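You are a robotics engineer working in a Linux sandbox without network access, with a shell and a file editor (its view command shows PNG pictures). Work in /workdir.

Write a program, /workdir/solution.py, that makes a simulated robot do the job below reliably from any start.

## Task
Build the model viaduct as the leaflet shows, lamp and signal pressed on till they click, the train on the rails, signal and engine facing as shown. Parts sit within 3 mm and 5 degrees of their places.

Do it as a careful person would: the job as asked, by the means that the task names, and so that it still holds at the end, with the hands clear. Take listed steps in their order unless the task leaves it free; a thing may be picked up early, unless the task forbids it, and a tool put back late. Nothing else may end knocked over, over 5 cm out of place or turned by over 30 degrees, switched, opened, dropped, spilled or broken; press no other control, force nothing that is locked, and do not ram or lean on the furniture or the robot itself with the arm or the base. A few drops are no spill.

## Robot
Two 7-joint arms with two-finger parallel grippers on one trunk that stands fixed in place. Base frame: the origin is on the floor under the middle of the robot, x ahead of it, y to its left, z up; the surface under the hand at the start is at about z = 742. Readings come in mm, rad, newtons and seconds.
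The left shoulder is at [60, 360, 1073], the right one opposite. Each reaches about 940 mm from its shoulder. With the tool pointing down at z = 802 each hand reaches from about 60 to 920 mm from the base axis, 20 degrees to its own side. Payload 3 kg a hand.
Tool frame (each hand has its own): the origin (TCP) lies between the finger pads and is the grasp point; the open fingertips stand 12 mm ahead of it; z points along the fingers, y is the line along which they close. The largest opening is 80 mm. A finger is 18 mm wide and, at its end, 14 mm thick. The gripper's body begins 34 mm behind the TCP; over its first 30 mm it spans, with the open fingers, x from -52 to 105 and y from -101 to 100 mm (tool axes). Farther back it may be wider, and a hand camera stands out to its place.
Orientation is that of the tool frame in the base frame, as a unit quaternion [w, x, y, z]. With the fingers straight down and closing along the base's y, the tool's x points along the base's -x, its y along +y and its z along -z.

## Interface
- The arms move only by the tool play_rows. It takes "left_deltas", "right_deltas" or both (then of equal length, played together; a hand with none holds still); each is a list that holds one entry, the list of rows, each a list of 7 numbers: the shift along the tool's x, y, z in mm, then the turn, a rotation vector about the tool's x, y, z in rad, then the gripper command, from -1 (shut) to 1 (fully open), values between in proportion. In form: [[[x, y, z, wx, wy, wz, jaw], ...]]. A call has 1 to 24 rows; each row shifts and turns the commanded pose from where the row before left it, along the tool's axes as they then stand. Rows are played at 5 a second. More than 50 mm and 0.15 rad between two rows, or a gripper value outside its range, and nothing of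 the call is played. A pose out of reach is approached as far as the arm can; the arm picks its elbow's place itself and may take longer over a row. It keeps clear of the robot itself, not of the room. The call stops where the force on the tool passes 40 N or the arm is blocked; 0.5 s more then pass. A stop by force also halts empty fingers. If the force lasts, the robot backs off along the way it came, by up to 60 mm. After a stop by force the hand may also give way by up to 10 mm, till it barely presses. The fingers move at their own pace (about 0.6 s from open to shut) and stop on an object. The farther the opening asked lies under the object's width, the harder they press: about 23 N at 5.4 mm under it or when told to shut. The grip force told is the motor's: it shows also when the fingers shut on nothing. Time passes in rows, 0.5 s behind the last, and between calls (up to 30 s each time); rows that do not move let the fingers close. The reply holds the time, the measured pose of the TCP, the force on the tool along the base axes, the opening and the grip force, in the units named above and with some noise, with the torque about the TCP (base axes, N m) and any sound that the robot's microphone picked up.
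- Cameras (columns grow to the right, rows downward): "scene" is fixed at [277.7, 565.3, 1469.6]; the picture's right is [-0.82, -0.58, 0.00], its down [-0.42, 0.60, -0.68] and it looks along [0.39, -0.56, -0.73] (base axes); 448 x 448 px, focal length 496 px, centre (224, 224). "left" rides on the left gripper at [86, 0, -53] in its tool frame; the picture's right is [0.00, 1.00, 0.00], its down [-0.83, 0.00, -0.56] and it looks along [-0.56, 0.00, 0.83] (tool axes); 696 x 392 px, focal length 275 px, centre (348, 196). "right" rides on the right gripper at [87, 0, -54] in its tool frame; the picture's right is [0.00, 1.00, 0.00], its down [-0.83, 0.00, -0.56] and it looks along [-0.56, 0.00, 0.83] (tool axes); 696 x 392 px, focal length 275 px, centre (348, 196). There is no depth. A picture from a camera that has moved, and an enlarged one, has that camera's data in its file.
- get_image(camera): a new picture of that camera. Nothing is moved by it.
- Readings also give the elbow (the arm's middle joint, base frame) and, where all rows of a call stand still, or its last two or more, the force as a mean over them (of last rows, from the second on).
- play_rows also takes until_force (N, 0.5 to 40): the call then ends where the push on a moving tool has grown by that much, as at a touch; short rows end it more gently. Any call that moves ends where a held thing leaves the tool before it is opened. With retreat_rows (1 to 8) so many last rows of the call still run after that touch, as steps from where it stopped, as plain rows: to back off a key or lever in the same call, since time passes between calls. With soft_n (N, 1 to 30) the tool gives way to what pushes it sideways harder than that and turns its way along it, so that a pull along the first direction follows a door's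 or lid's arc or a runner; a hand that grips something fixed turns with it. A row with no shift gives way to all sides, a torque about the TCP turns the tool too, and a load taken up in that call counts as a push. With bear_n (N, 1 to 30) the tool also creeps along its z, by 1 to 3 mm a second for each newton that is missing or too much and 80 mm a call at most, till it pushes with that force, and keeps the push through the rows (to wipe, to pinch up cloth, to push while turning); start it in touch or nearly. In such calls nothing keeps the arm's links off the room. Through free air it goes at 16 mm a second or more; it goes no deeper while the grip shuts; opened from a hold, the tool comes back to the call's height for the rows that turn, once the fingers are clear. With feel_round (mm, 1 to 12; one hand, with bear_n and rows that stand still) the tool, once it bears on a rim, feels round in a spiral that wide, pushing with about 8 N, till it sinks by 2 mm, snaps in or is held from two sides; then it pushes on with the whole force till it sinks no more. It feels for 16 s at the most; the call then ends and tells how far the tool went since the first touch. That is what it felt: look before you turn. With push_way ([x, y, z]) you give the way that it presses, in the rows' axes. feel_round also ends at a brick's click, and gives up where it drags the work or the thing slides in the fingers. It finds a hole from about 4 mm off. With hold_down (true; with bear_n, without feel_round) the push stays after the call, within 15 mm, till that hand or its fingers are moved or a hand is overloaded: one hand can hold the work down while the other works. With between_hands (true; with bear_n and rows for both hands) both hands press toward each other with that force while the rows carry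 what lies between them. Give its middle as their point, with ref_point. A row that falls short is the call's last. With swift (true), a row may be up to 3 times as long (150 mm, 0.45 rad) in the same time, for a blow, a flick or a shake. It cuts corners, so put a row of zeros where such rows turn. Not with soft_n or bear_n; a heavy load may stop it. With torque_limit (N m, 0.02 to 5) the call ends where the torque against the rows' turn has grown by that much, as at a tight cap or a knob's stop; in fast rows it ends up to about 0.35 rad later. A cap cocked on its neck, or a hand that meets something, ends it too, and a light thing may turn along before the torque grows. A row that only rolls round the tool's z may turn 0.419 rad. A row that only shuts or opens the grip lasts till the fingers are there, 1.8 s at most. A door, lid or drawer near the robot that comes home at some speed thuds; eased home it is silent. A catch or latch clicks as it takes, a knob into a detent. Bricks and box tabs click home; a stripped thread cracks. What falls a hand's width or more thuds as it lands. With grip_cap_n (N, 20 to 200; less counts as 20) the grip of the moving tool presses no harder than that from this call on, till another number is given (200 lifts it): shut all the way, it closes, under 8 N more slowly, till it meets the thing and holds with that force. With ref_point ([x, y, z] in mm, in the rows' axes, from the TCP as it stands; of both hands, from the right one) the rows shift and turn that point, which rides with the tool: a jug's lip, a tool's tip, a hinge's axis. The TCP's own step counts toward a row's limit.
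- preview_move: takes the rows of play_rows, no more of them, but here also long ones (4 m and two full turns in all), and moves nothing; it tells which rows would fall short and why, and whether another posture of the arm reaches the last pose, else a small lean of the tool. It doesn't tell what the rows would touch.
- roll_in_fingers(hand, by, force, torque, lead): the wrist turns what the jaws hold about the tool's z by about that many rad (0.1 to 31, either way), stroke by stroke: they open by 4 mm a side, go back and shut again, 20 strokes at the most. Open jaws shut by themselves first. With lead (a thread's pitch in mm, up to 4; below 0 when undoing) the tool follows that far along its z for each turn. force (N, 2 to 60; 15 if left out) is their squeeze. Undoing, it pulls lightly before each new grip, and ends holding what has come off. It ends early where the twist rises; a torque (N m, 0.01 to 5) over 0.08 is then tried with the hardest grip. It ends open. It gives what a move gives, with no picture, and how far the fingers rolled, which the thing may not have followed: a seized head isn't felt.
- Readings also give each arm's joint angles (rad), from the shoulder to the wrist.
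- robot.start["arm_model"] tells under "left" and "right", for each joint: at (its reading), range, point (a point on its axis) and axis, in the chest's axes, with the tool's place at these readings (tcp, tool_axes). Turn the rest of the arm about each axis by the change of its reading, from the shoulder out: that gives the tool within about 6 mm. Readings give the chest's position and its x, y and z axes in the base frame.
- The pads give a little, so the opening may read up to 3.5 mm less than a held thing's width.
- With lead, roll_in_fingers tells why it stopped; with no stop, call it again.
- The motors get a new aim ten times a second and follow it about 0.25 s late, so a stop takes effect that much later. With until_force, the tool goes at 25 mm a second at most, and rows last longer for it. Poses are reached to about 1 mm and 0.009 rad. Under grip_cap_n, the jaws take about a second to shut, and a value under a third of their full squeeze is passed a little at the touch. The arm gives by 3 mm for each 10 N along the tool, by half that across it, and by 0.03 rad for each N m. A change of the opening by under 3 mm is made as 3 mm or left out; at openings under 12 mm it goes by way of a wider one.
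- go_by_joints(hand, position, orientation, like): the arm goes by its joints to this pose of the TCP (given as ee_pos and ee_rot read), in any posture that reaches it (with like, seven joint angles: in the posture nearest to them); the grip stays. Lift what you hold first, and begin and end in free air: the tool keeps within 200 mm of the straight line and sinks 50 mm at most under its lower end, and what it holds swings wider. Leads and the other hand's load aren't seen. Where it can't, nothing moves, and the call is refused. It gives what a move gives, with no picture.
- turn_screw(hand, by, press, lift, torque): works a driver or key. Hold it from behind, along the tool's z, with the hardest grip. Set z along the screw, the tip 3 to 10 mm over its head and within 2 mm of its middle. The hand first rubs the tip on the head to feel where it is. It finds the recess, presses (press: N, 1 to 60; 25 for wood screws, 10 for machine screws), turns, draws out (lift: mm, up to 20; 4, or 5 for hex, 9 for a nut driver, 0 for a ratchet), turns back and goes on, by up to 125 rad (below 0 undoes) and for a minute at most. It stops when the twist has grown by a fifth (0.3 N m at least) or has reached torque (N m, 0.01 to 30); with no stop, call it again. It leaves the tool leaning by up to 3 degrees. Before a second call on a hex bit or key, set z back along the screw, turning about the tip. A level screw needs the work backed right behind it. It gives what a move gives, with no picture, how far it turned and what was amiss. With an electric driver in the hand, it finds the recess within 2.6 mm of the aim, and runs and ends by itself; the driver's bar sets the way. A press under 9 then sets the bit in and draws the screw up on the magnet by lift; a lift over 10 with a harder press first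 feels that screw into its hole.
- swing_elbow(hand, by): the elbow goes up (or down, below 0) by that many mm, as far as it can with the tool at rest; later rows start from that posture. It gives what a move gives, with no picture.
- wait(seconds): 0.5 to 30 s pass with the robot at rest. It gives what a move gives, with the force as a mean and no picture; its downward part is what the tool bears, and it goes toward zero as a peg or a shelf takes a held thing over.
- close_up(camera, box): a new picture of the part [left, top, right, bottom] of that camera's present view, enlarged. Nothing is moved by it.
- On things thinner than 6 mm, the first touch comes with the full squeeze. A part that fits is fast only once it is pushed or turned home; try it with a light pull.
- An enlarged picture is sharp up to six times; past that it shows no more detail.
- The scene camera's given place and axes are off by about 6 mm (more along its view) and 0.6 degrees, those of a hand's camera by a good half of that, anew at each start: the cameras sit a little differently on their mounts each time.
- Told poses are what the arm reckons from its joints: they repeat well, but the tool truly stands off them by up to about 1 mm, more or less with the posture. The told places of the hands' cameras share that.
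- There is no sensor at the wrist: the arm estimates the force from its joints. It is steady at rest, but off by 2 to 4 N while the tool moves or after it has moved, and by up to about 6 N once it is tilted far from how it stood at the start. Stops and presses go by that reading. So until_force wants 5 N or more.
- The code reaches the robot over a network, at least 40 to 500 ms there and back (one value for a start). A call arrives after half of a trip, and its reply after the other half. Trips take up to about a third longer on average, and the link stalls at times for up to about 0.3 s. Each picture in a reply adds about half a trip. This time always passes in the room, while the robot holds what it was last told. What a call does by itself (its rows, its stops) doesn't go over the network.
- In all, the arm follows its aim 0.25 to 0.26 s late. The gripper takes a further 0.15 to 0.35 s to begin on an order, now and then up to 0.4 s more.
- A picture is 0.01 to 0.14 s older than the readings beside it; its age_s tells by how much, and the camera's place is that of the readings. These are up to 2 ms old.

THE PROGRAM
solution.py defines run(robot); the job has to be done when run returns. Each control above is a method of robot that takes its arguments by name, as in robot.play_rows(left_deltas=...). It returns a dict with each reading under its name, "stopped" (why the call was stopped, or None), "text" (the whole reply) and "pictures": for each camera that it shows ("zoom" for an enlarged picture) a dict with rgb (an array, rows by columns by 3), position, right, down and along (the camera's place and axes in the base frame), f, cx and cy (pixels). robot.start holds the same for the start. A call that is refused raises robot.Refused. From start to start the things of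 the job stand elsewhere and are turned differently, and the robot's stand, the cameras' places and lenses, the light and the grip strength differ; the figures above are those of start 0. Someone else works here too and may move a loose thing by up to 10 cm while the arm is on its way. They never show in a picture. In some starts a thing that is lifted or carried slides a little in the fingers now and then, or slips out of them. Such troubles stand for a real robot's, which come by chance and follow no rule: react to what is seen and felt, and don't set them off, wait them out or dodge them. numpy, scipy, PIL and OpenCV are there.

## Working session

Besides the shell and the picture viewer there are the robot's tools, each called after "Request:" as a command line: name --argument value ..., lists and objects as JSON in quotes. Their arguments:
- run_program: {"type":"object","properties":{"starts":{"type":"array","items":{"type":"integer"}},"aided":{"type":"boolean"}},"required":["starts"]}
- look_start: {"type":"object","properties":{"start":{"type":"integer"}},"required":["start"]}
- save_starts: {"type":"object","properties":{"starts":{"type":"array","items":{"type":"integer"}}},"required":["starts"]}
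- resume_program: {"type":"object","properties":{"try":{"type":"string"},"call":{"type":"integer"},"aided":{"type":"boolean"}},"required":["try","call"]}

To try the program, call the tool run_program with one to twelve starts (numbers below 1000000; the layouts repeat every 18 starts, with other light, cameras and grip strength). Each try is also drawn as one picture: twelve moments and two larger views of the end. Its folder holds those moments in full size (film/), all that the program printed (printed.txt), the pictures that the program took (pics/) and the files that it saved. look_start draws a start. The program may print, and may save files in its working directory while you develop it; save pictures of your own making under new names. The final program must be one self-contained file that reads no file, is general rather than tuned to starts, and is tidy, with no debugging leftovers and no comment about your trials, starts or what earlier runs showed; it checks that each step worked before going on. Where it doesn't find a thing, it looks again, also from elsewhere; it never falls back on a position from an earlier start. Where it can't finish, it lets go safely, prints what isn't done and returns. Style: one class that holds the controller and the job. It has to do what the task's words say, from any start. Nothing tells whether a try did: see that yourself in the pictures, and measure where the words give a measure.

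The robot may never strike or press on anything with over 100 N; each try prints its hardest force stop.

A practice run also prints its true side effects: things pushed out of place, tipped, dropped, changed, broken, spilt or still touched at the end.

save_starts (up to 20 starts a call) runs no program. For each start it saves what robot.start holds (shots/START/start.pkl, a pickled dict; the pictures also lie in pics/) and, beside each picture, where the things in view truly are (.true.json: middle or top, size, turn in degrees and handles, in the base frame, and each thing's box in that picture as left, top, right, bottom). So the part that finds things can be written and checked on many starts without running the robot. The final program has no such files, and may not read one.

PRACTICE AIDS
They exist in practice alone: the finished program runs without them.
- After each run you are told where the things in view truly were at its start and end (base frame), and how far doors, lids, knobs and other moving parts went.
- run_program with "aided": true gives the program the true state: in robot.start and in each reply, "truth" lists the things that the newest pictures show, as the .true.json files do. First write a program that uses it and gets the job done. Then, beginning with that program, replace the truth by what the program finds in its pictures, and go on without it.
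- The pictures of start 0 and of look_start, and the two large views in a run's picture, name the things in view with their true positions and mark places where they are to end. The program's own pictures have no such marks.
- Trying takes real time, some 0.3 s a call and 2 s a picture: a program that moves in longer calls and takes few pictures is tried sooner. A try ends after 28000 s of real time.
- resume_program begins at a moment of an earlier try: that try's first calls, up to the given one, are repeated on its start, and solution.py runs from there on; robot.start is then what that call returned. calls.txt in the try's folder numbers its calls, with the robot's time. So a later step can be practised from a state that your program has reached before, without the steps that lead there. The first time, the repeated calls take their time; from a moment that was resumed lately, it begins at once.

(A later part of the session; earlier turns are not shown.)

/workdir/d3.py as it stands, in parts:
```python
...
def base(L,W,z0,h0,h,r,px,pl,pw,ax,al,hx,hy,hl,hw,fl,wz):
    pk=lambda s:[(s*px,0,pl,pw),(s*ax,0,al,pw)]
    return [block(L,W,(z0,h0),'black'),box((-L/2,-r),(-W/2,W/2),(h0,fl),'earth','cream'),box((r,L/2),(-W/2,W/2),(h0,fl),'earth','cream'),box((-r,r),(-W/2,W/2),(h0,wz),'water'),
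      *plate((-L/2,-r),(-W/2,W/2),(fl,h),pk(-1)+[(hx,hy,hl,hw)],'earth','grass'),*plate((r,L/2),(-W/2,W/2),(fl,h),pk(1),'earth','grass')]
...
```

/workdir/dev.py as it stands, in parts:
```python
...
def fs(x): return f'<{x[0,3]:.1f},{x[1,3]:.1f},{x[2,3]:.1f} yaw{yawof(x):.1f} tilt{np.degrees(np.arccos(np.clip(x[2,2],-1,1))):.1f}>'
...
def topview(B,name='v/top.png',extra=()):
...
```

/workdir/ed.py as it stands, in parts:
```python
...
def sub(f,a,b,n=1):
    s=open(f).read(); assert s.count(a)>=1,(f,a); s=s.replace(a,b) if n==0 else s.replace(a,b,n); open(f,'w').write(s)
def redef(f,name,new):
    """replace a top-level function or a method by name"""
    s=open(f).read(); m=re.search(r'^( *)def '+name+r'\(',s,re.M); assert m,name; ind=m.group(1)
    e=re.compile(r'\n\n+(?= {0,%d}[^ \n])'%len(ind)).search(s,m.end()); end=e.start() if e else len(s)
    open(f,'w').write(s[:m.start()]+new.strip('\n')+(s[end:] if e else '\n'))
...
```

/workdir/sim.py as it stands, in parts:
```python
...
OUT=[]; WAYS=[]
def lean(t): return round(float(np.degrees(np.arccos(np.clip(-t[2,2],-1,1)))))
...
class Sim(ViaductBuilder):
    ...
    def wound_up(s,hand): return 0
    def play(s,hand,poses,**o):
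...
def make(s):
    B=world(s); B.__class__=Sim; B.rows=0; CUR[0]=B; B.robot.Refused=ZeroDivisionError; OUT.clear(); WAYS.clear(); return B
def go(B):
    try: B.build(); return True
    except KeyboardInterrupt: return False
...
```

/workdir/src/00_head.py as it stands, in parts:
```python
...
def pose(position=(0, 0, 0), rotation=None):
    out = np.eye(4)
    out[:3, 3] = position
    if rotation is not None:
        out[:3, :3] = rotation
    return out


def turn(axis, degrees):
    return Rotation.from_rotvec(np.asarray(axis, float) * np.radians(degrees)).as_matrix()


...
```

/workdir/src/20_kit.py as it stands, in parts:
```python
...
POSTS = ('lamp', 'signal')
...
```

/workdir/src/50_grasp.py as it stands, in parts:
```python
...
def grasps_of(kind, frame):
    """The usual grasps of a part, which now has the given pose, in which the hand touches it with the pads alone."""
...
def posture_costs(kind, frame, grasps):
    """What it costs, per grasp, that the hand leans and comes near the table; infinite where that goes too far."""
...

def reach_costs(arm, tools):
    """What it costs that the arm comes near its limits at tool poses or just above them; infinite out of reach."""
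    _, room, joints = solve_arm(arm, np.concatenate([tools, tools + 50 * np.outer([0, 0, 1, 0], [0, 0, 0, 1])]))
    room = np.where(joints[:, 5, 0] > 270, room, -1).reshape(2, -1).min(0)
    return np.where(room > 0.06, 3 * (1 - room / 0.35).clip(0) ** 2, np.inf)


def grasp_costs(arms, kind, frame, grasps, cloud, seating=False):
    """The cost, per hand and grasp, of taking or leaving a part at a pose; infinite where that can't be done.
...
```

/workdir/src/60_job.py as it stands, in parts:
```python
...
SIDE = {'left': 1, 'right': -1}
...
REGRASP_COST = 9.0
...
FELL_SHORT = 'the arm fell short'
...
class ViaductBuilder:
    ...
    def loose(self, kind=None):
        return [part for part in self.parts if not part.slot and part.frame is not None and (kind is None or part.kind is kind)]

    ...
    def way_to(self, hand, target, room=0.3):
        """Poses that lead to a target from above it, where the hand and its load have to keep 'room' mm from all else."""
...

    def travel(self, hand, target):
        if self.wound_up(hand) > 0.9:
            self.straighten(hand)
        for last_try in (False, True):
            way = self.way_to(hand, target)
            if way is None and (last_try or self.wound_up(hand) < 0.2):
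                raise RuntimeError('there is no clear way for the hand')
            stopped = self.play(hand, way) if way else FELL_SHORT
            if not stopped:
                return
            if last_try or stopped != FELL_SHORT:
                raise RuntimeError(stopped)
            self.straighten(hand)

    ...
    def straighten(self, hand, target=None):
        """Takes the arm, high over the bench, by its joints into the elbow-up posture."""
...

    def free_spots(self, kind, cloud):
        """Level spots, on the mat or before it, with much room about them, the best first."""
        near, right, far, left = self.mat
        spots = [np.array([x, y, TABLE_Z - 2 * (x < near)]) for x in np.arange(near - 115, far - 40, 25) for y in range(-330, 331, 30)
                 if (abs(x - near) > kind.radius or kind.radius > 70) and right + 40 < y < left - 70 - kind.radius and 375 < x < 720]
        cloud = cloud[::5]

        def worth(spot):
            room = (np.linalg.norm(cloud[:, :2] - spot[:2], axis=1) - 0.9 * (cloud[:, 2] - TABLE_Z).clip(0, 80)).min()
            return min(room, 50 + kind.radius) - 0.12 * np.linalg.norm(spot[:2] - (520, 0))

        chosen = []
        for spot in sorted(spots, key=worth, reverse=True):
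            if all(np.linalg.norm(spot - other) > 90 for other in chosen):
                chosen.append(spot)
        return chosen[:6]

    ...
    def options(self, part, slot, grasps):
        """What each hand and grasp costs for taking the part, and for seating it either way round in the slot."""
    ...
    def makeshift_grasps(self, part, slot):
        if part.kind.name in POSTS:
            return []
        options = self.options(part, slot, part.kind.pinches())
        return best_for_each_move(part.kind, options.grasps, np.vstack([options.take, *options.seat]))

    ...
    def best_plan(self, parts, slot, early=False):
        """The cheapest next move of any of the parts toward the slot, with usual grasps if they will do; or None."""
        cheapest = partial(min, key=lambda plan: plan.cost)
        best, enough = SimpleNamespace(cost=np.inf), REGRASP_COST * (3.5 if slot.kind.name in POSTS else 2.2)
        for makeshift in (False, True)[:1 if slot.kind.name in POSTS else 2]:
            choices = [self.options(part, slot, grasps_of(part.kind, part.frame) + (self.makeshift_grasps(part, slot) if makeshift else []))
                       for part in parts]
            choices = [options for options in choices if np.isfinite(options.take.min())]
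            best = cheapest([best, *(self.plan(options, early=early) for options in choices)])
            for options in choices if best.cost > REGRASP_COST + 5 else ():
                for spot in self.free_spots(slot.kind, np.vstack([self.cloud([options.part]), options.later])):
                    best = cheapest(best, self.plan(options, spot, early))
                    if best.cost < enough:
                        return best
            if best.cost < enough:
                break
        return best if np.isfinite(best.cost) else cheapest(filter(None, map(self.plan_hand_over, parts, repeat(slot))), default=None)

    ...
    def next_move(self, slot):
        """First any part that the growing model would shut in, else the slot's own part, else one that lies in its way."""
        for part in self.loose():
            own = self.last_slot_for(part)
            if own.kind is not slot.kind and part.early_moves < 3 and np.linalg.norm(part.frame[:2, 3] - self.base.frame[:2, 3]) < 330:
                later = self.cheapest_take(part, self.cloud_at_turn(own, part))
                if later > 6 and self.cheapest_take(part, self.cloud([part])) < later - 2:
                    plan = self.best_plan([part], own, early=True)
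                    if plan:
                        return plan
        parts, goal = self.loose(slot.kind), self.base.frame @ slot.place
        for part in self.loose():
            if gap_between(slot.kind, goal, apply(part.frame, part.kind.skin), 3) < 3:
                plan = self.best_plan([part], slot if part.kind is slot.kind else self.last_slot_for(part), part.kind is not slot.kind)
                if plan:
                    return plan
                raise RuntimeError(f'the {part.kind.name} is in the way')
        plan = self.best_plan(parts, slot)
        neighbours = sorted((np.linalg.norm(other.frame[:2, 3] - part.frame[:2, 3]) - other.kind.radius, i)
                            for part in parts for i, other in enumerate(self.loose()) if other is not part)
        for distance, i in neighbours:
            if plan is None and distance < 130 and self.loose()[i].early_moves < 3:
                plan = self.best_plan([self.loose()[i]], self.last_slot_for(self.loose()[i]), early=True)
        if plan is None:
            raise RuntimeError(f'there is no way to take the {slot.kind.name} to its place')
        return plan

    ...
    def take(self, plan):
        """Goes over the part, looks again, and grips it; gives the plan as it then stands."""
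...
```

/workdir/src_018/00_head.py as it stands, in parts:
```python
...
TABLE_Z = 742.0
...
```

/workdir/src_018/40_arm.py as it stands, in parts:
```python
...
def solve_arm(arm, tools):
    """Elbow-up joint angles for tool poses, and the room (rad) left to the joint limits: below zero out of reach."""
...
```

```bash
cd /workdir; cat sim.py; cat debug.py; cat build.py; cat dev.py; cat ed.py; cat lg.sh sm.sh
```

```text
"""offline kinematic simulation of the job: perfect perception, checks ways against the true geometry"""
from dev import *
import dev
OUT=[]; WAYS=[]
def lean(t): return round(float(np.degrees(np.arccos(np.clip(-t[2,2],-1,1)))))
def note_plan(p):
    t=p.part.frame@p.grasp.taking; e=p.end@(p.grasp if p.meeting is None else p.second).frame
    OUT.append(f"{p.part.kind.name[:4]}:{p.hand[0]}{p.cost:.0f}/w{p.grasp.width:.0f}/{lean(t)},{lean(e)}{'S' if p.grasp.taking is not p.grasp.frame else ''}{'H' if p.meeting is not None else ''}{'E' if p.early else ''}{'' if p.twin is not None else '*'+str(p.end[:2,3].round().astype(int))}")
    for k,(T,h) in enumerate(((t,p.hand),(e,p.hand if p.meeting is None else other_hand(p.hand)))):
        q=solve_arm(CUR[0].arms[h],[T])[0][0]
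        if abs(q[4])>1.2 or q[5]<.35: OUT.append(f'<{k}:{q[4]:.1f},{q[5]:.1f}>')
CUR=[None]
def note(*a):
    if a[0]=='MISHAP': OUT.append(f'!!{a[1]}!!'); raise KeyboardInterrupt
dev.note_plan=note_plan; dev.note=note
class Sim(ViaductBuilder):
    def tool(s,hand): return s.aim[hand] if hasattr(s,'aim') else ViaductBuilder.tool(s,hand)
    def gap(s,hand): return s.load[hand].width if hand in s.load else s.opening[hand]
    def wound_up(s,hand): return 0
    def play(s,hand,poses,**o):
        s.parked[hand]=False; way=[s.aim[hand],*poses]; s.rows+=len(poses)
        for a,b in zip(way,way[1:]):
            tw=twist_between(a,b); assert np.linalg.norm(tw[:3])<50 and np.linalg.norm(tw[3:])<.15,tw
        if solve_arm(s.arms[hand],way)[1][1:].min()<0: OUT.append('(reach)')
        if hand in s.load and len(poses)>8 and not o:
            l=s.load[hand]; cl=s.cloud(); forms=[(HAND_BODY,pose()),(l.part.kind,l.offset)]
            g=min(gap_between(f,t@p,cl,20) for t in poses[2:-2] for f,p in forms); h=np.array([height_over_table(l.part.kind,t@l.offset) for t in poses])
            WAYS.append((l.part.kind.name,len(poses),g,h.mean(),h.max(),[t@l.offset for t in poses],s.things()))
        s.aim[hand]=poses[-1]
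    def set_jaws(s,hand,o): s.opening[hand]=o
    def grip(s,hand,part,grasp,target): return SimpleNamespace(part=part,width=grasp.width,opening=grasp.opening,offset=inverse(grasp.frame))
    def feel_toward(s,hand,target,force,step):
        if hand in s.load: target=shifted(target,(7 if force==5 else 2.5)*Z)
        s.play(hand,line(s.aim[hand],target,step),until_force=1); return 0
    def press_on(s,hand,target): s.aim[hand]=target; return True
    def measure_loose(s,hand,part): return 0
    def look_at_load(s,hand,around=()): return SimpleNamespace(tool=s.aim[hand])
    def measure_model(s,views,slot,but=()): return s.base.frame@slot.place
    def check_built_in(s,hand,slot,part): s.enter(part,slot)
    def inspect(s): pass
def make(s):
    B=world(s); B.__class__=Sim; B.rows=0; CUR[0]=B; B.robot.Refused=ZeroDivisionError; OUT.clear(); WAYS.clear(); return B
def go(B):
    try: B.build(); return True
    except KeyboardInterrupt: return False
if __name__=='__main__':
    for s in map(int,sys.argv[1:]):
        t0=time.time(); B=make(s); ok=go(B)
        print(s,ok,f'{time.time()-t0:.0f}s rows',B.rows,'mingap %.1f'%min(w[2] for w in WAYS),'meanh %.0f'%np.average([w[3] for w in WAYS],weights=[w[1] for w in WAYS]),' '.join(OUT),flush=True)
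        pickle.dump([(*w[:6],[(k.name,T) for k,T in w[6]]) for w in WAYS],open(f'v/ways{s}.pkl','wb'))
# ---- dev only
import pickle, time, traceback, resource
_SELF = [None]
_LOG = open('log.txt', 'w', buffering=1); _REC = []; _T0 = time.time(); _N = [0, 0]
np.set_printoptions(legacy='1.25', suppress=True, precision=1, linewidth=200)
def _f(x):
    if isinstance(x, np.ndarray) and x.shape == (4, 4):
        return f'<{x[0,3]:.1f},{x[1,3]:.1f},{x[2,3]:.1f} yaw{np.degrees(np.arctan2(x[1,0],x[0,0])):.1f} tilt{np.degrees(np.arccos(np.clip(x[2,2],-1,1))):.1f}>'
    if isinstance(x, (float, np.floating)): return f'{x:.2f}'
    return str(x)
def note(*a): print(f'[{time.time()-_T0:.0f}s c{_N[1]}]', *map(_f, a), file=_LOG)
def note_play(self, hand, rows, options):
    r = self.reading; t = self.tool(hand); extra = [l for l in r['text'].split('\n') if l.strip() and 'joints allow' not in l and not l.startswith(('left_', 'right_', 'time', 'chest', 'truth')) and 'stops so far' not in l]
    note(' play', hand[0], len(rows), options or '', f"t={r['time']:.0f}", t[:3, 3], 'err', t[:3, 3] - self.aim[hand][:3, 3], angle_between(t, self.aim[hand]), 'F', r[hand + '_force'], 'gap', self.gap(hand), (r['stopped'] or '')[:70], ' | '.join(l for l in extra if l not in (r['stopped'] or ''))[:300])
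def note_view(self, hand, view, picture, gap):
    view.number = _N[0]; _N[0] += 1; _SELF[0] = self
    _REC.append(dict(what='view', n=view.number, call=_N[1], hand=hand, jpg=cv2.imencode('.png', picture['rgb'])[1], f=view.f, cx=picture['cx'], cy=picture['cy'], camera=view.camera, raw=np.allclose(self.mount_error[hand], np.eye(4)), tool=view.tool, gap=gap, truth=_TRUTH[0]))
def note_fit(what, view, form, frame, sure, prior):
    name = getattr(form, 'name', 'asm'); d = apply(frame, form.centre) - apply(prior, form.centre)
    note(what, f'v{view.number}', name, float(sure), frame, 'd', d, np.degrees(rotation_between(prior, frame)))
    _REC.append(dict(what=what, n=view.number, name=name, members=[(m.name, p) for m, p in form.members], frame=frame, prior=prior, sure=sure, blockers=[(b.name, p) for b, p in view.blockers[1:]]))
def note_world(self):
    note('world', self.mat, [p.kind.name for p in self.parts if p.frame is None])
    _REC.append(dict(what='world', mat=self.mat, fixtures=self.fixtures, base=self.base.frame, parts=[(p.kind.name, p.frame) for p in self.parts]))
def note_plan(p):
    t = p.part.frame @ p.grasp.frame; e = p.end @ p.grasp.frame
    lean = lambda t: round(float(np.degrees(np.arccos(np.clip(-t[2, 2], -1, 1)))))
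    note('PLAN', p.part.kind.name, p.hand, 'cost', p.cost, 'w', p.grasp.width, 'lean', lean(t), lean(e), 'from', p.part.frame, 'to', 'slot' if p.twin is not None else p.end)
def note_state(self):
    start = {k: v for k, v in self.robot.start.items() if k not in ('pictures', 'truth')}
    start['pictures'] = {c: {**p, 'rgb': p['rgb'].shape} for c, p in self.robot.start['pictures'].items()}
    st = {k: getattr(self, k) for k in ('aim', 'opening', 'mount', 'mount_error', 'parked', 'mat', 'fixtures')}
    st.update(start=start, base=self.base.frame, parts=[(p.frame, p.slot and p.slot.number, p.last_seen, p.early_moves, p.pressed) for p in self.parts], reading={k: v for k, v in self.reading.items() if k not in ('pictures', 'truth')})
    _REC.append(dict(what='state', call=_N[1], blob=pickle.dumps(st))); note('state', resource.getrusage(resource.RUSAGE_SELF).ru_maxrss // 1024)
def _restore(robot):
    import base64, zlib
    st = pickle.loads(zlib.decompress(base64.b64decode(_STATE[1]))); _N[1] = _STATE[0]
    robot.start = st.pop('start')
    for p in robot.start['pictures'].values(): p['rgb'] = np.zeros(p['rgb'], np.uint8)
    self = ViaductBuilder(robot); self.base.frame = st.pop('base')
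    for p, (frame, slot, seen, early, *more) in zip(self.parts, st.pop('parts')):
        p.frame, p.last_seen, p.early_moves = frame, seen, early; p.pressed = bool(more and more[0])
        if slot is not None: p.slot = self.slots[slot]; p.slot.part = p
    vars(self).update(st); self.survey = lambda: None
    self.run()
_STATE = None
_TRUTH = [None]
class _Robot:
    def __init__(s, r): s._r = r; s.start = r.start; s.Refused = r.Refused
    def __getattr__(s, name):
        def call(**k):
            _N[1] += 1; out = getattr(s._r, name)(**k); _TRUTH[0] = out.get('truth'); return out
        return call
_run = run
def run(robot):
    try: (_restore if _STATE else _run)(_Robot(robot))
    except Exception:
        note(traceback.format_exc()); print('CRASH', traceback.format_exc()[-300:])
    finally:
        for r in _REC:
            if r.get('raw'): r['camera'] = r['camera'] @ _SELF[0].mount_error[r['hand']]
        note('rss', resource.getrusage(resource.RUSAGE_SELF).ru_maxrss // 1024, 'cpu', time.process_time())
        pickle.dump(_REC, open('rec.pkl', 'wb'))
import glob,sys,re
parts=[open(f).read().rstrip('\n') for f in sorted(glob.glob('/workdir/src/*.py'))]
s='\n\n\n'.join(parts)+'\n'
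if 'final' in sys.argv: s=''.join(l for l in s.splitlines(True) if not l.rstrip().endswith('#D'))
else: s+='\n\n'+open('/workdir/debug.py').read()
if 'resume' in sys.argv:
    import pickle,zlib,base64
    R=pickle.load(open(glob.glob(f'/workdir/runs/{sys.argv[2]}/rec.pkl')[0],'rb')); r=[r for r in R if r['what']=='state' and r['call']<=int(sys.argv[3])][-1]
    s=s.replace('_STATE = None',f"_STATE = ({r['call']}, {base64.b64encode(zlib.compress(r['blob']))!r})"); print('resume at call',r['call'])
if 'survey' in sys.argv: s+='\nViaductBuilder.build = lambda self: note_state(self)\n'
compile(s,'solution.py','exec'); open('/workdir/solution.py','w').write(s); print(len(s.splitlines()),'lines')
import pickle,sys,json,time,glob,os
for f in sorted(glob.glob('/workdir/src/*.py')): exec(compile(open(f).read(),f,'exec'))
from PIL import Image
from sheet import sheet
np.set_printoptions(legacy='1.25',suppress=True,precision=2,linewidth=170)
def mkview(p,fix=np.eye(4)):
    R=np.array([p['right'],p['down'],p['along']]).T; U,_,V=np.linalg.svd(R)
    return SimpleNamespace(camera=pose(p['position'],U@V)@fix,f=p['f'],centre=np.array([p['cx'],p['cy']])-.5,rgb=p['rgb'],
        image=np.log(p['rgb'].astype(np.float32)+25),blockers=[])
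def overlay(v,form,T,others=(),img=None,col=(0,255,255)):
    img=v.rgb.copy() if img is None else img
    t=trace_edges(v,form,T,list(others),1,0.3)
    if t is None: return img
    P=apply(T,form.edges.points[t.index]);H=form.edges.half[t.index]@T[:3,:3].T*0.6
    for a,b in zip(project(v,P-H)[0],project(v,P+H)[0]):
        cv2.line(img,tuple(np.rint(a*16).astype(int)),tuple(np.rint(b*16).astype(int)),col,1,cv2.LINE_AA,4)
    return img
NAMES={'scenic river base':'base','tall brick abutment':'abutment','brick pier':'pier','long brick parapet':'parapet','brick arch':'arch','viaduct deck':'deck','railway track':'track','model steam engine':'engine','model coal wagon':'wagon','model lineside hut':'hut','model lamp post':'lamp','model railway signal':'signal'}
def things_of(tr): return tr['things'] if isinstance(tr,dict) else tr
MOUNT=pose((86,0,-53),np.array([[0,1,0],[-.8273,0,-.5617],[-.5617,0,.8273]]).T)
def realview(p,M=np.eye(4),gap=80):
    cam=told_camera(p); v=make_view(p,cam@M,cam@inverse(MOUNT),gap); v.rgb=p['rgb']; return v
def note(*a,**k): pass
note_state=note_play=note_view=note_fit=note_world=note_plan=note
def load_rec(run):
    R=pickle.load(open(glob.glob(f'/workdir/runs/{run}/rec.pkl')[0],'rb')); return R
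def rec_view(R,n):
    r=[r for r in R if r['what']=='view' and r['n']==n][0]; rgb=cv2.imdecode(r['jpg'],1)
    v=make_view(dict(rgb=rgb,f=r['f'],cx=r['cx'],cy=r['cy']),r['camera'],r['tool'],r['gap']); v.rgb=rgb; v.truth=r['truth']; return v
def yawof(T): return np.degrees(np.arctan2(T[1,0],T[0,0]))
def restored(run, call=99999):
    R=load_rec(run); r=[r for r in R if r['what']=='state' and r['call']<=call][-1]; st=pickle.loads(r['blob']); start=st.pop('start')
    for p in start['pictures'].values(): p['rgb']=np.zeros(p['rgb'],np.uint8)
    B=ViaductBuilder(SimpleNamespace(start=start)); B.base.frame=st.pop('base')
    for p,(frame,slot,seen,early,*more) in zip(B.parts,st.pop('parts')):
        p.frame,p.last_seen,p.early_moves=frame,seen,early; p.pressed=bool(more and more[0])
        if slot is not None: p.slot=B.slots[slot]; p.slot.part=p
    vars(B).update(st); B.call=r['call']; return B
def fs(x): return f'<{x[0,3]:.1f},{x[1,3]:.1f},{x[2,3]:.1f} yaw{yawof(x):.1f} tilt{np.degrees(np.arccos(np.clip(x[2,2],-1,1))):.1f}>'
def why(B,part,n=5,maxlean=70):
    kind=part.kind; gs=grasps_of(kind,part.frame); out=[]
    clouds={'fix':B.fixtures,'own':apply(part.frame,kind.skin)}
    for i,(k,T) in enumerate(B.things([part])):
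        if np.linalg.norm(T[:3,3]-part.frame[:3,3])<300: clouds[k.name+str(i)]=apply(T,k.skin)
    for g in gs:
        t=part.frame@g.frame; lean=np.degrees(np.arccos(-t[2,2]))
        if lean>maxlean or abs(t[2,1])>.2: continue
        room=[solve_arm(a,[t])[1][0] for a in B.arms.values()]
        res={n:hand_gaps(t,g.opening,c) for n,c in clouds.items()}
        out.append((min(min(r[0],r[1]-2.7) for r in res.values()),f"w{g.width} lean{lean:.0f} yaw{yawof(t):.0f} room{np.array(room)} low{height_over_table(fingers(g.opening),t):.1f} "+str({n:np.array(r) for n,r in res.items() if r[0]<.5 or r[1]<3})))
    print(kind.name,fs(part.frame),len(gs),B.mat)
    for o in sorted(out,key=lambda o:-o[0])[:n]: print('   ',o[1])
def topview(B,name='v/top.png',extra=()):
    s=1.3; img=np.full((int(760*s),int(1000*s),3),235,np.uint8)
    px=lambda P:np.rint(np.c_[(500-P[:,1])*s,(1050-P[:,0])*s]).astype(np.int32)
    n,r,f,l=B.mat; cv2.fillConvexPoly(img,px(np.array([[n,r],[f,r],[f,l],[n,l]])),(170,170,170))
    for p in px(B.fixtures[::3]): cv2.circle(img,tuple(p),1,(0,0,255),-1)
    for k,T in [*B.things(),*extra]:
        for so in k.solids: cv2.polylines(img,[cv2.convexHull(px(apply(T,so.points)))],True,(0,0,0),1)
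        cv2.putText(img,getattr(k,'name','')[:4],tuple(px(T[None,:3,3])[0]+8),0,.4,(200,0,0),1)
    Image.fromarray(img).save(name)
RUNOF={**{s:f'015_start{s}' for s in (2,3,4,5)},**{s:f'017_start{s}' for s in (0,1,7,8,10,13)},**{s:f'018_start{s}' for s in (6,9,11,12,14,15,16,17)}}
def surveyed(s):
    R=load_rec(RUNOF[s]); return restored(RUNOF[s],[r for r in R if r['what']=='state'][0]['call'])
def world(s):
    B=surveyed(s); *fr,B.fixtures,B.mat=pickle.load(open(f'/workdir/v/world{s}.pkl','rb'))
    for p,f in zip(B.parts,fr): p.frame=f
    return B
import re
def sub(f,a,b,n=1):
    s=open(f).read(); assert s.count(a)>=1,(f,a); s=s.replace(a,b) if n==0 else s.replace(a,b,n); open(f,'w').write(s)
def redef(f,name,new):
    """replace a top-level function or a method by name"""
    s=open(f).read(); m=re.search(r'^( *)def '+name+r'\(',s,re.M); assert m,name; ind=m.group(1)
    e=re.compile(r'\n\n+(?= {0,%d}[^ \n])'%len(ind)).search(s,m.end()); end=e.start() if e else len(s)
    open(f,'w').write(s[:m.start()]+new.strip('\n')+(s[end:] if e else '\n'))
H,S,K,T,F,A,G,J=('src/'+n+'.py' for n in ('00_head','10_solids','20_kit','30_fit','35_find','40_arm','50_grasp','60_job'))
#!/bin/bash
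# lg.sh run [from-call] [to-call]
awk -v a=${2:-0} -v b=${3:-99999} '{ if (match($0,/ c[0-9]+\]/)) c=substr($0,RSTART+2,RLENGTH-3)+0; if (c>=a && c<=b) print }' /workdir/runs/$1/log.txt | grep -v '^    ' | sed -E "s/\{'until_force': ([0-9.]+)\}/UF\1/; s/stopped in row ([0-9]+) \((left|right) hand\)/STOP\1/; s/: the force on the tool changed.*as[a-z ]*//; s/^\[[0-9]+s /[/; s/ +/ /g" | cut -c1-${W:-200}
#!/bin/bash
# summary of a run: plans, mishaps, finds after the survey
W=${W:-140} /workdir/lg.sh $1 ${2:-48} ${3:-99999} | grep -E 'PLAN|MISHAP|found|heard|Error' | sed -E 's/ err \[.*heard/ heard/; s/\.[0-9]+//g; s/ cost / /; s/ from / /'
```

```bash
cd /workdir; cat > e1.py <<'EOF'
from ed import *
redef(G,'reach_costs','''
def reach_costs(arm, tools):
    """What it costs that the arm nears its limits or twists its forearm, at tool poses or just above; infinite out of reach."""
    angles, room, joints = solve_arm(arm, np.concatenate([tools, tools + 50 * np.outer([0, 0, 1, 0], [0, 0, 0, 1])]))
    room = np.where(joints[:, 5, 0] > 270, room, -1).reshape(2, -1).min(0)
    twist = np.abs(angles[:, 4]).reshape(2, -1).max(0)
    return np.where(room > 0.06, 3 * (1 - room / 0.35).clip(0) ** 2 + 12 * (twist - 1.1).clip(0) ** 2, np.inf)
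''')
redef(J,'travel','''
    def travel(self, hand, target):
        """Goes to a pose; where the arm's posture won't allow that, it is straightened first."""
        stopped = FELL_SHORT
        if self.wound_up(hand) < 0.9 and (way := self.way_to(hand, target)):
            stopped = self.play(hand, way)
        if stopped == FELL_SHORT:
            self.straighten(hand)
            way = self.way_to(hand, target)
            stopped = self.play(hand, way) if way else 'there is no clear way for the hand'
        if stopped:
            raise RuntimeError(stopped)
''')
redef(J,'free_spots','''
    def free_spots(self, kind, cloud, aside=False):
        """Level spots, on the mat or before it, with much room about them, the best first: in the middle, or aside."""
        near, right, far, left = self.mat
        spots = [np.array([x, y, TABLE_Z - 2 * (x < near)]) for x in np.arange(near - 115, far - 40, 25) for y in range(-330, 331, 30)
                 if (abs(x - near) > kind.radius or kind.radius > 70) and right + 40 < y < left - 70 - kind.radius and 375 < x < 720]
        cloud = cloud[::5]

        def worth(spot):
            room = (np.linalg.norm(cloud[:, :2] - spot[:2], axis=1) - 0.9 * (cloud[:, 2] - TABLE_Z).clip(0, 80)).min()
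            return min(room, 50 + kind.radius) - (0.3 if aside else 0.12) * np.hypot(spot[0] - 500, abs(spot[1]) - 250 * aside)

        chosen = []
        for spot in sorted(spots, key=worth, reverse=True):
            if all(np.linalg.norm(spot - other) > (50 if kind.name in POSTS else 90) for other in chosen):
                chosen.append(spot)
        return chosen[:14 if kind.name in POSTS else 6]
''')
sub(J,"self.free_spots(slot.kind, np.vstack([self.cloud([options.part]), options.later])):","self.free_spots(slot.kind, np.vstack([self.cloud([options.part]), options.later]), early and not post):")
sub(J,"best, enough = SimpleNamespace(cost=np.inf), REGRASP_COST * (3.5 if slot.kind.name in POSTS else 2.2)\n        for makeshift in (False, True)[:1 if slot.kind.name in POSTS else 2]:",
 "post = slot.kind.name in POSTS\n        best, enough = SimpleNamespace(cost=np.inf), REGRASP_COST * (3.5 if post else 2.2)\n        for makeshift in (False, True)[:1 if post else 2]:")
sub(J,"""        if part.kind.name in POSTS:
            return []
""","")
sub(J,"""        neighbours = sorted((np.linalg.norm(other.frame[:2, 3] - part.frame[:2, 3]) - other.kind.radius, i)
                            for part in parts for i, other in enumerate(self.loose()) if other is not part)""",
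"""        neighbours = sorted((np.linalg.norm(other.frame[:2, 3] - spot) - other.kind.radius, i) for part in parts
                            for spot in (part.frame[:2, 3], (480, 0)) for i, other in enumerate(self.loose()) if other is not part)""")
sub('sim.py',"    def wound_up(s,hand): return 0\n","    def wound_up(s,hand): return 0\n    def straighten(s,hand,target=None): OUT.append('(STRAIGHTEN)'); s.aim[hand]=pose((540,250*SIDE[hand],1040),turn(Y,180))\n")
EOF
python e1.py; export OMP_NUM_THREADS=1 OPENBLAS_NUM_THREADS=1; (timeout 560 python sim.py 9 17 0 1 2 3 > o1.txt 2>&1 &) ; timeout 560 python sim.py 14 4 5 6 7 8 > o2.txt 2>&1; sleep 20; cat o1.txt o2.txt
```

```text
9 False 131s rows 1881 mingap 6.0 meanh 39 deck:r10/w58/1,0E*[452 -90] <1:-0.0,0.3> engi:r11/w54/16,15E*[ 502 -240] abut:l0/w13/0,0 abut:l9/w36/45,45 pier:l0/w44/0,0 pier:l1/w44/14,15 hut:l3/w30/11,15 arch:r0/w36/1,0 arch:r0/w36/1,0 arch:l1/w36/1,0 deck:l0/w58/0,0 trac:r4/w24/0,0 para:r4/w8/1,0 para:r4/w8/1,0 lamp:r22/w5/31,63*[502   0] lamp:l2/w5/15,15 wago:r9/w24/1,0E*[502 210] !!there is no way to take the signal to its place!!
17 True 99s rows 2241 mingap 5.6 meanh 41 abut:l0/w13/0,0 abut:r4/w13/30,30 pier:r0/w44/0,0 pier:l0/w44/1,0 hut:l6/w30/15,15 arch:r0/w36/0,0 arch:r1/w36/1,0 arch:l0/w36/1,0 deck:r0/w58/1,0 <0:-0.0,0.2> trac:r4/w24/1,0 <0:0.0,0.2> para:r4/w8/1,0 <0:0.0,0.3> para:r16/w8/35,35 lamp:r29/w5/4,4*[491  41] lamp:l20/w5/31,63*[506  60] lamp:l2/w5/15,15 sign:r36/w5/6,6*[539 128] sign:l27/w5/30,66*[508  57] sign:r2/w5/15,15 wago:r0/w24/1,0 engi:r2/w54/14,15
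0 True 52s rows 2421 mingap 5.9 meanh 47 deck:l9/w58/0,0E*[379 -60] <1:-0.0,0.3> wago:r12/w44/15,15E*[ 379 -270] abut:l0/w13/0,0 abut:l0/w13/0,0 pier:l0/w44/0,0 pier:l10/w28/1,0*[529 -30] pier:l0/w44/0,0 hut:l4/w30/15,15 <1:-0.4,0.2> arch:r0/w36/2,0 arch:l0/w36/0,0 arch:l0/w36/4,0 <0:-0.1,0.0> deck:r0/w58/0,0 <0:0.0,0.1> trac:l4/w24/0,0 para:r4/w8/1,0 para:r4/w8/1,0 <0:0.0,0.3> lamp:r30/w15/4,4*[414 -19] lamp:l20/w5/31,63*[429   0] lamp:r2/w5/15,15 sign:r26/w5/29,66*[433   0] <0:-0.0,-0.1> sign:l2/w5/15,15 <0:-0.8,0.2> wago:l0/w24/0,0 engi:r3/w24/16,15
Traceback (most recent call last):
  File "/workdir/sim.py", line 50, in <module>
    print(s,ok,f'{time.time()-t0:.0f}s rows',B.rows,'mingap %.1f'%min(w[2] for w in WAYS),'meanh %.0f'%np.average([w[3] for w in WAYS],weights=[w[1] for w in WAYS]),' '.join(OUT),flush=True)
                                                                  ~~~^^^^^^^^^^^^^^^^^^^^
ValueError: min() iterable argument is empty
14 False 129s rows 1759 mingap 6.0 meanh 38 deck:r9/w58/0,0E*[ 454 -180] <1:0.0,0.2> abut:l0/w13/0,0 abut:l8/w13/45,45 <0:1.1,0.2> pier:r0/w44/0,0 pier:r1/w44/15,15 hut:l3/w30/15,15 arch:r0/w36/0,0 arch:l5/w36/30,30 arch:l1/w36/0,0 deck:r0/w58/0,0 <0:0.0,0.2> trac:r4/w24/0,0 <0:-0.0,0.3> para:r5/w8/1,0 para:r4/w8/1,0 lamp:r21/w5/31,63*[504   0] lamp:l2/w5/15,15 <0:-0.4,0.1> wago:r9/w24/1,0E*[ 504 -240] <1:0.0,0.2> !!there is no way to take the signal to its place!!
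4 True 41s rows 2032 mingap 7.2 meanh 42 deck:l10/w58/15,15E*[379  90] <0:0.7,0.3> lamp:l28/w15/1,1E*[ 355 -118] abut:l0/w13/0,0 abut:l0/w13/0,0 pier:l0/w44/0,0 pier:l0/w44/1,0 hut:l3/w30/15,15 arch:l0/w36/0,0 <0:0.0,0.2> arch:l0/w36/0,0 arch:l1/w36/0,0 <0:0.0,0.2> deck:r0/w58/0,0 <0:-0.0,0.3> trac:l4/w24/1,0 para:r4/w8/2,0 para:l4/w8/2,0 lamp:l19/w5/31,60*[429   0] lamp:l2/w5/15,15 <0:0.2,-0.1> sign:r27/w5/30,66*[433   0] sign:l2/w5/15,15 <0:-0.8,0.2> wago:r0/w24/1,0 engi:r0/w24/1,0 <0:-0.0,0.3>
5 True 83s rows 2234 mingap 6.0 meanh 40 deck:l13/w58/0,0E*[379 -30] <1:0.0,0.2> sign:l53/w5/16,16SE*[ 352 -293] abut:l0/w13/0,0 abut:l0/w13/1,0 pier:l0/w44/1,0 pier:l1/w44/15,15 hut:l3/w30/15,15 <1:-0.4,0.2> arch:r0/w36/2,0 arch:l0/w36/1,0 <0:-0.0,0.3> arch:r0/w36/2,0 deck:l0/w58/0,0 <0:0.0,0.3> trac:r4/w24/0,0 <0:-0.0,0.1> para:r4/w8/1,0 para:l4/w8/1,0 lamp:r30/w15/4,4*[414 -19] lamp:r20/w5/31,63*[429   0] lamp:l2/w5/15,15 <0:-0.7,0.0> sign:r27/w5/30,66*[433   0] sign:l2/w5/15,15 <0:-0.8,0.2> wago:r0/w24/0,0 engi:r2/w54/15,15
6 True 90s rows 2180 mingap 2.3 meanh 43 abut:l0/w13/0,0 abut:l4/w13/30,30 pier:l0/w44/1,0 pier:r1/w44/1,0 hut:l3/w30/15,15 arch:r0/w36/2,0 arch:r0/w36/5,0 arch:l0/w36/1,0 deck:l0/w58/1,0 trac:r4/w24/1,0 <0:0.1,0.2> para:r4/w8/2,0 <0:-0.0,0.3> para:r8/w8/30,30 <0:0.0,-0.3> lamp:r29/w15/4,4*[455  -1] lamp:r20/w5/31,63*[479   0] lamp:r2/w5/15,15 <0:-0.7,0.3> sign:r36/w5/6,6*[455  73] sign:r27/w5/30,66*[483   0] sign:r2/w5/15,15 <0:-0.7,0.2> wago:l0/w24/1,0 engi:r1/w24/0,0
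7 True 104s rows 2272 mingap 4.5 meanh 41 deck:l9/w58/0,0E*[ 454 -240] sign:l55/w5/26,26SE*[483 -18] abut:l0/w13/0,0 abut:l0/w13/0,0 pier:l0/w44/1,0 pier:l0/w44/1,0 hut:r3/w30/15,15 arch:l0/w36/0,0 arch:l0/w36/1,0 arch:r0/w36/2,0 deck:l0/w58/0,0 trac:r5/w24/0,0 para:r4/w8/1,0 para:r4/w8/1,0 lamp:r30/w15/4,4*[430  91] lamp:l20/w5/31,63*[454  90] lamp:l2/w5/15,15 sign:r27/w5/30,66*[508   0] sign:l2/w5/15,15 <0:-0.6,0.2> wago:r2/w44/14,15 engi:r0/w24/1,0
8 True 99s rows 2176 mingap 5.9 meanh 46 deck:r10/w58/15,15E*[ 404 -150] <0:0.6,0.3> sign:r53/w5/15,15SE*[456  15] abut:l0/w13/1,0 abut:r1/w13/1,0 pier:l0/w44/0,0 pier:l0/w44/0,0 hut:l3/w30/15,15 arch:r0/w36/3,0 arch:l1/w36/0,0 arch:l0/w36/1,0 deck:l0/w58/0,0 trac:r4/w24/0,0 <0:-0.0,0.2> para:r4/w8/0,0 para:r4/w8/1,0 lamp:r22/w5/32,63*[479 -90] lamp:l2/w5/15,15 sign:r27/w5/29,66*[483   0] sign:r2/w5/15,15 <0:-0.7,0.2> wago:r1/w44/1,0 engi:r3/w24/16,15
```

```bash
cd /workdir; cat > d17.py <<'EOF'
from sim import *
s=int(sys.argv[1]); B=make(s); go(B); print(OUT[-3:]); topview(B)
pickle.dump([(p.frame,p.slot and p.slot.number) for p in B.parts],open(f'v/stuck{s}.pkl','wb'))
EOF
export OMP_NUM_THREADS=1 OPENBLAS_NUM_THREADS=1; python d17.py 1 & python d17.py 9; wait
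```

```text
['<1:-1.1,-0.4>', '(STRAIGHTEN)', '!!there is no clear way for the hand!!']
['lamp:l2/w5/15,15', 'wago:r9/w24/1,0E*[502 210]', '!!there is no way to take the signal to its place!!']
```

```bash
cd /workdir; cat > d18.py <<'EOF'
from sim import *
s=int(sys.argv[1]); B=make(s)
for p,(f,n) in zip(B.parts,pickle.load(open(f'v/stuck{s}.pkl','rb'))):
    p.frame=f
    if n is not None: p.slot=B.slots[n]; p.slot.part=p
topview(B)
part=[p for p in B.parts if p.kind.name=='signal'][0]; k=part.kind; print(fs(part.frame),part.frame[:3,:3],B.mat,fs(B.base.frame))
o=B.options(part,B.slots[13],grasps_of(k,part.frame))
ok=np.isfinite(o.take).any(0); 
for g,t in zip(o.grasps,o.take.T):
    if np.isfinite(t).any(): print('take',g.width,round(g.frame[2,3]),'stand lean',lean(g.frame),'lie',lean(part.frame@g.taking),t,'S' if g.taking is not g.frame else '')
gs=grasps_of(k,part.frame); pc=posture_costs(k,pose(TABLE_Z*Z),gs); lc=posture_costs(k,part.frame,[SimpleNamespace(frame=g.taking,opening=g.opening) for g in gs])
gs=[g for g,a,b in zip(gs,pc,lc) if np.isfinite(a+b)]
print([(lean(g.frame),round(g.frame[2,3]),g.taking is not g.frame) for g in gs])
g=[g for g in gs if g.taking is g.frame][0]
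for x in range(730,340,-30):
    row=''
    for y in range(420,-421,-30):
        tools=np.array([pose((x,y,TABLE_Z),turn(Z,h))@g.frame for h in range(0,360,15)])
        c=np.array([reach_costs(a,tools) for a in B.arms.values()])
        row+='%3d'%(c<5).sum()
    print(x,row)
EOF
export OMP_NUM_THREADS=1 OPENBLAS_NUM_THREADS=1; python d18.py 9
```

```text
<746.6,-322.5,750.2 yaw103.2 tilt96.0> [[-0.23  0.1   0.97]
 [ 0.97  0.02  0.23]
 [ 0.    0.99 -0.1 ]] [ 567. -445.  897.  315.] <741.9,-65.1,742.0 yaw-90.2 tilt0.0>
take 4.6 29 stand lean 75 lie 21 [ inf 1.51] 
take 4.6 33 stand lean 75 lie 21 [ inf 2.08] 
take 4.6 26 stand lean 90 lie 6 [inf 0.6] 
take 4.6 30 stand lean 90 lie 6 [ inf 0.08] 
take 15 9 stand lean 75 lie 21 [ inf 0.75] 
take 15 6 stand lean 90 lie 6 [inf 0.1] 
take 4.6 33 stand lean 70 lie 26 [inf 3.3] S
take 4.6 31 stand lean 80 lie 16 [ inf 2.63] S
take 4.6 31 stand lean 80 lie 16 [ inf 0.76] S
take 4.6 31 stand lean 80 lie 16 [ inf 0.41] S
take 4.6 29 stand lean 75 lie 21 [ inf 1.51] 
take 4.6 33 stand lean 75 lie 21 [ inf 1.96] 
take 4.6 26 stand lean 90 lie 6 [inf 0.6] 
take 4.6 30 stand lean 90 lie 6 [ inf 0.08] 
take 15 9 stand lean 75 lie 21 [ inf 0.75] 
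take 15 6 stand lean 90 lie 6 [inf 0.1] 
take 4.6 36 stand lean 60 lie 36 [ inf 4.08] S
take 4.6 33 stand lean 70 lie 26 [inf 3.3] S
take 4.6 33 stand lean 70 lie 26 [ inf 3.67] S
take 4.6 33 stand lean 70 lie 26 [inf 3.3] S
take 4.6 31 stand lean 80 lie 16 [ inf 2.63] S
take 4.6 31 stand lean 80 lie 16 [ inf 0.76] S
take 4.6 31 stand lean 80 lie 16 [ inf 0.41] S
take 4.6 31 stand lean 80 lie 16 [ inf 2.35] S
take 4.6 31 stand lean 80 lie 16 [ inf 2.63] S
[(63, 32, False), (63, 36, False), (66, 35, False)]
730   8  8  8  8  8  8 10 13 14 13 13 13 12 12 12 12 12 13 13 13 14 13 10  8  8  8  8  8  8
700   9 10 10 10  9 12 14 13 12 15 13 14 14 14 14 14 14 14 13 15 12 13 15 12  9 10 10 10  9
670  11 11 10 11 12 16 14 15 15 14 16 16 14 15 12 15 14 16 16 14 15 15 14 16 12 11 10 11 11
640  13 13 12 13 18 18 17 16 17 17 18 15 17 16 16 16 17 15 18 17 17 16 17 19 18 13 12 13 13
610  15 17 17 22 21 19 18 20 19 19 18 19 18 19 20 19 18 19 18 19 19 20 18 19 21 22 17 17 15
580  16 17 22 23 21 22 22 23 24 21 20 19 22 20 20 20 22 19 20 21 23 23 21 22 21 23 22 17 16
550  16 19 22 23 22 21 22 23 23 22 25 23 23 22 22 22 23 22 25 22 23 23 22 22 23 23 22 19 16
520  16 22 23 22 22 22 23 23 24 24 25 27 27 25 24 25 27 27 25 24 24 23 23 22 22 22 23 22 16
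490  19 24 22 21 23 23 23 25 24 25 26 27 29 29 30 29 29 27 27 25 24 24 23 23 23 21 22 24 19
460  22 23 21 22 22 23 24 24 25 27 27 28 29 31 34 31 29 28 27 27 25 24 24 23 22 22 21 23 22
430  21 20 21 21 19 21 21 20 23 24 25 27 29 31 32 31 29 27 25 24 23 20 21 21 19 21 21 20 21
400  21 20 22 21 20 21 21 20 22 23 22 25 27 28 28 28 27 25 22 23 22 20 21 21 20 21 22 20 21
370  18 20 19 20 19 21 20 21 21 21 22 25 25 25 26 25 25 25 22 21 21 21 20 21 19 20 19 20 18
```

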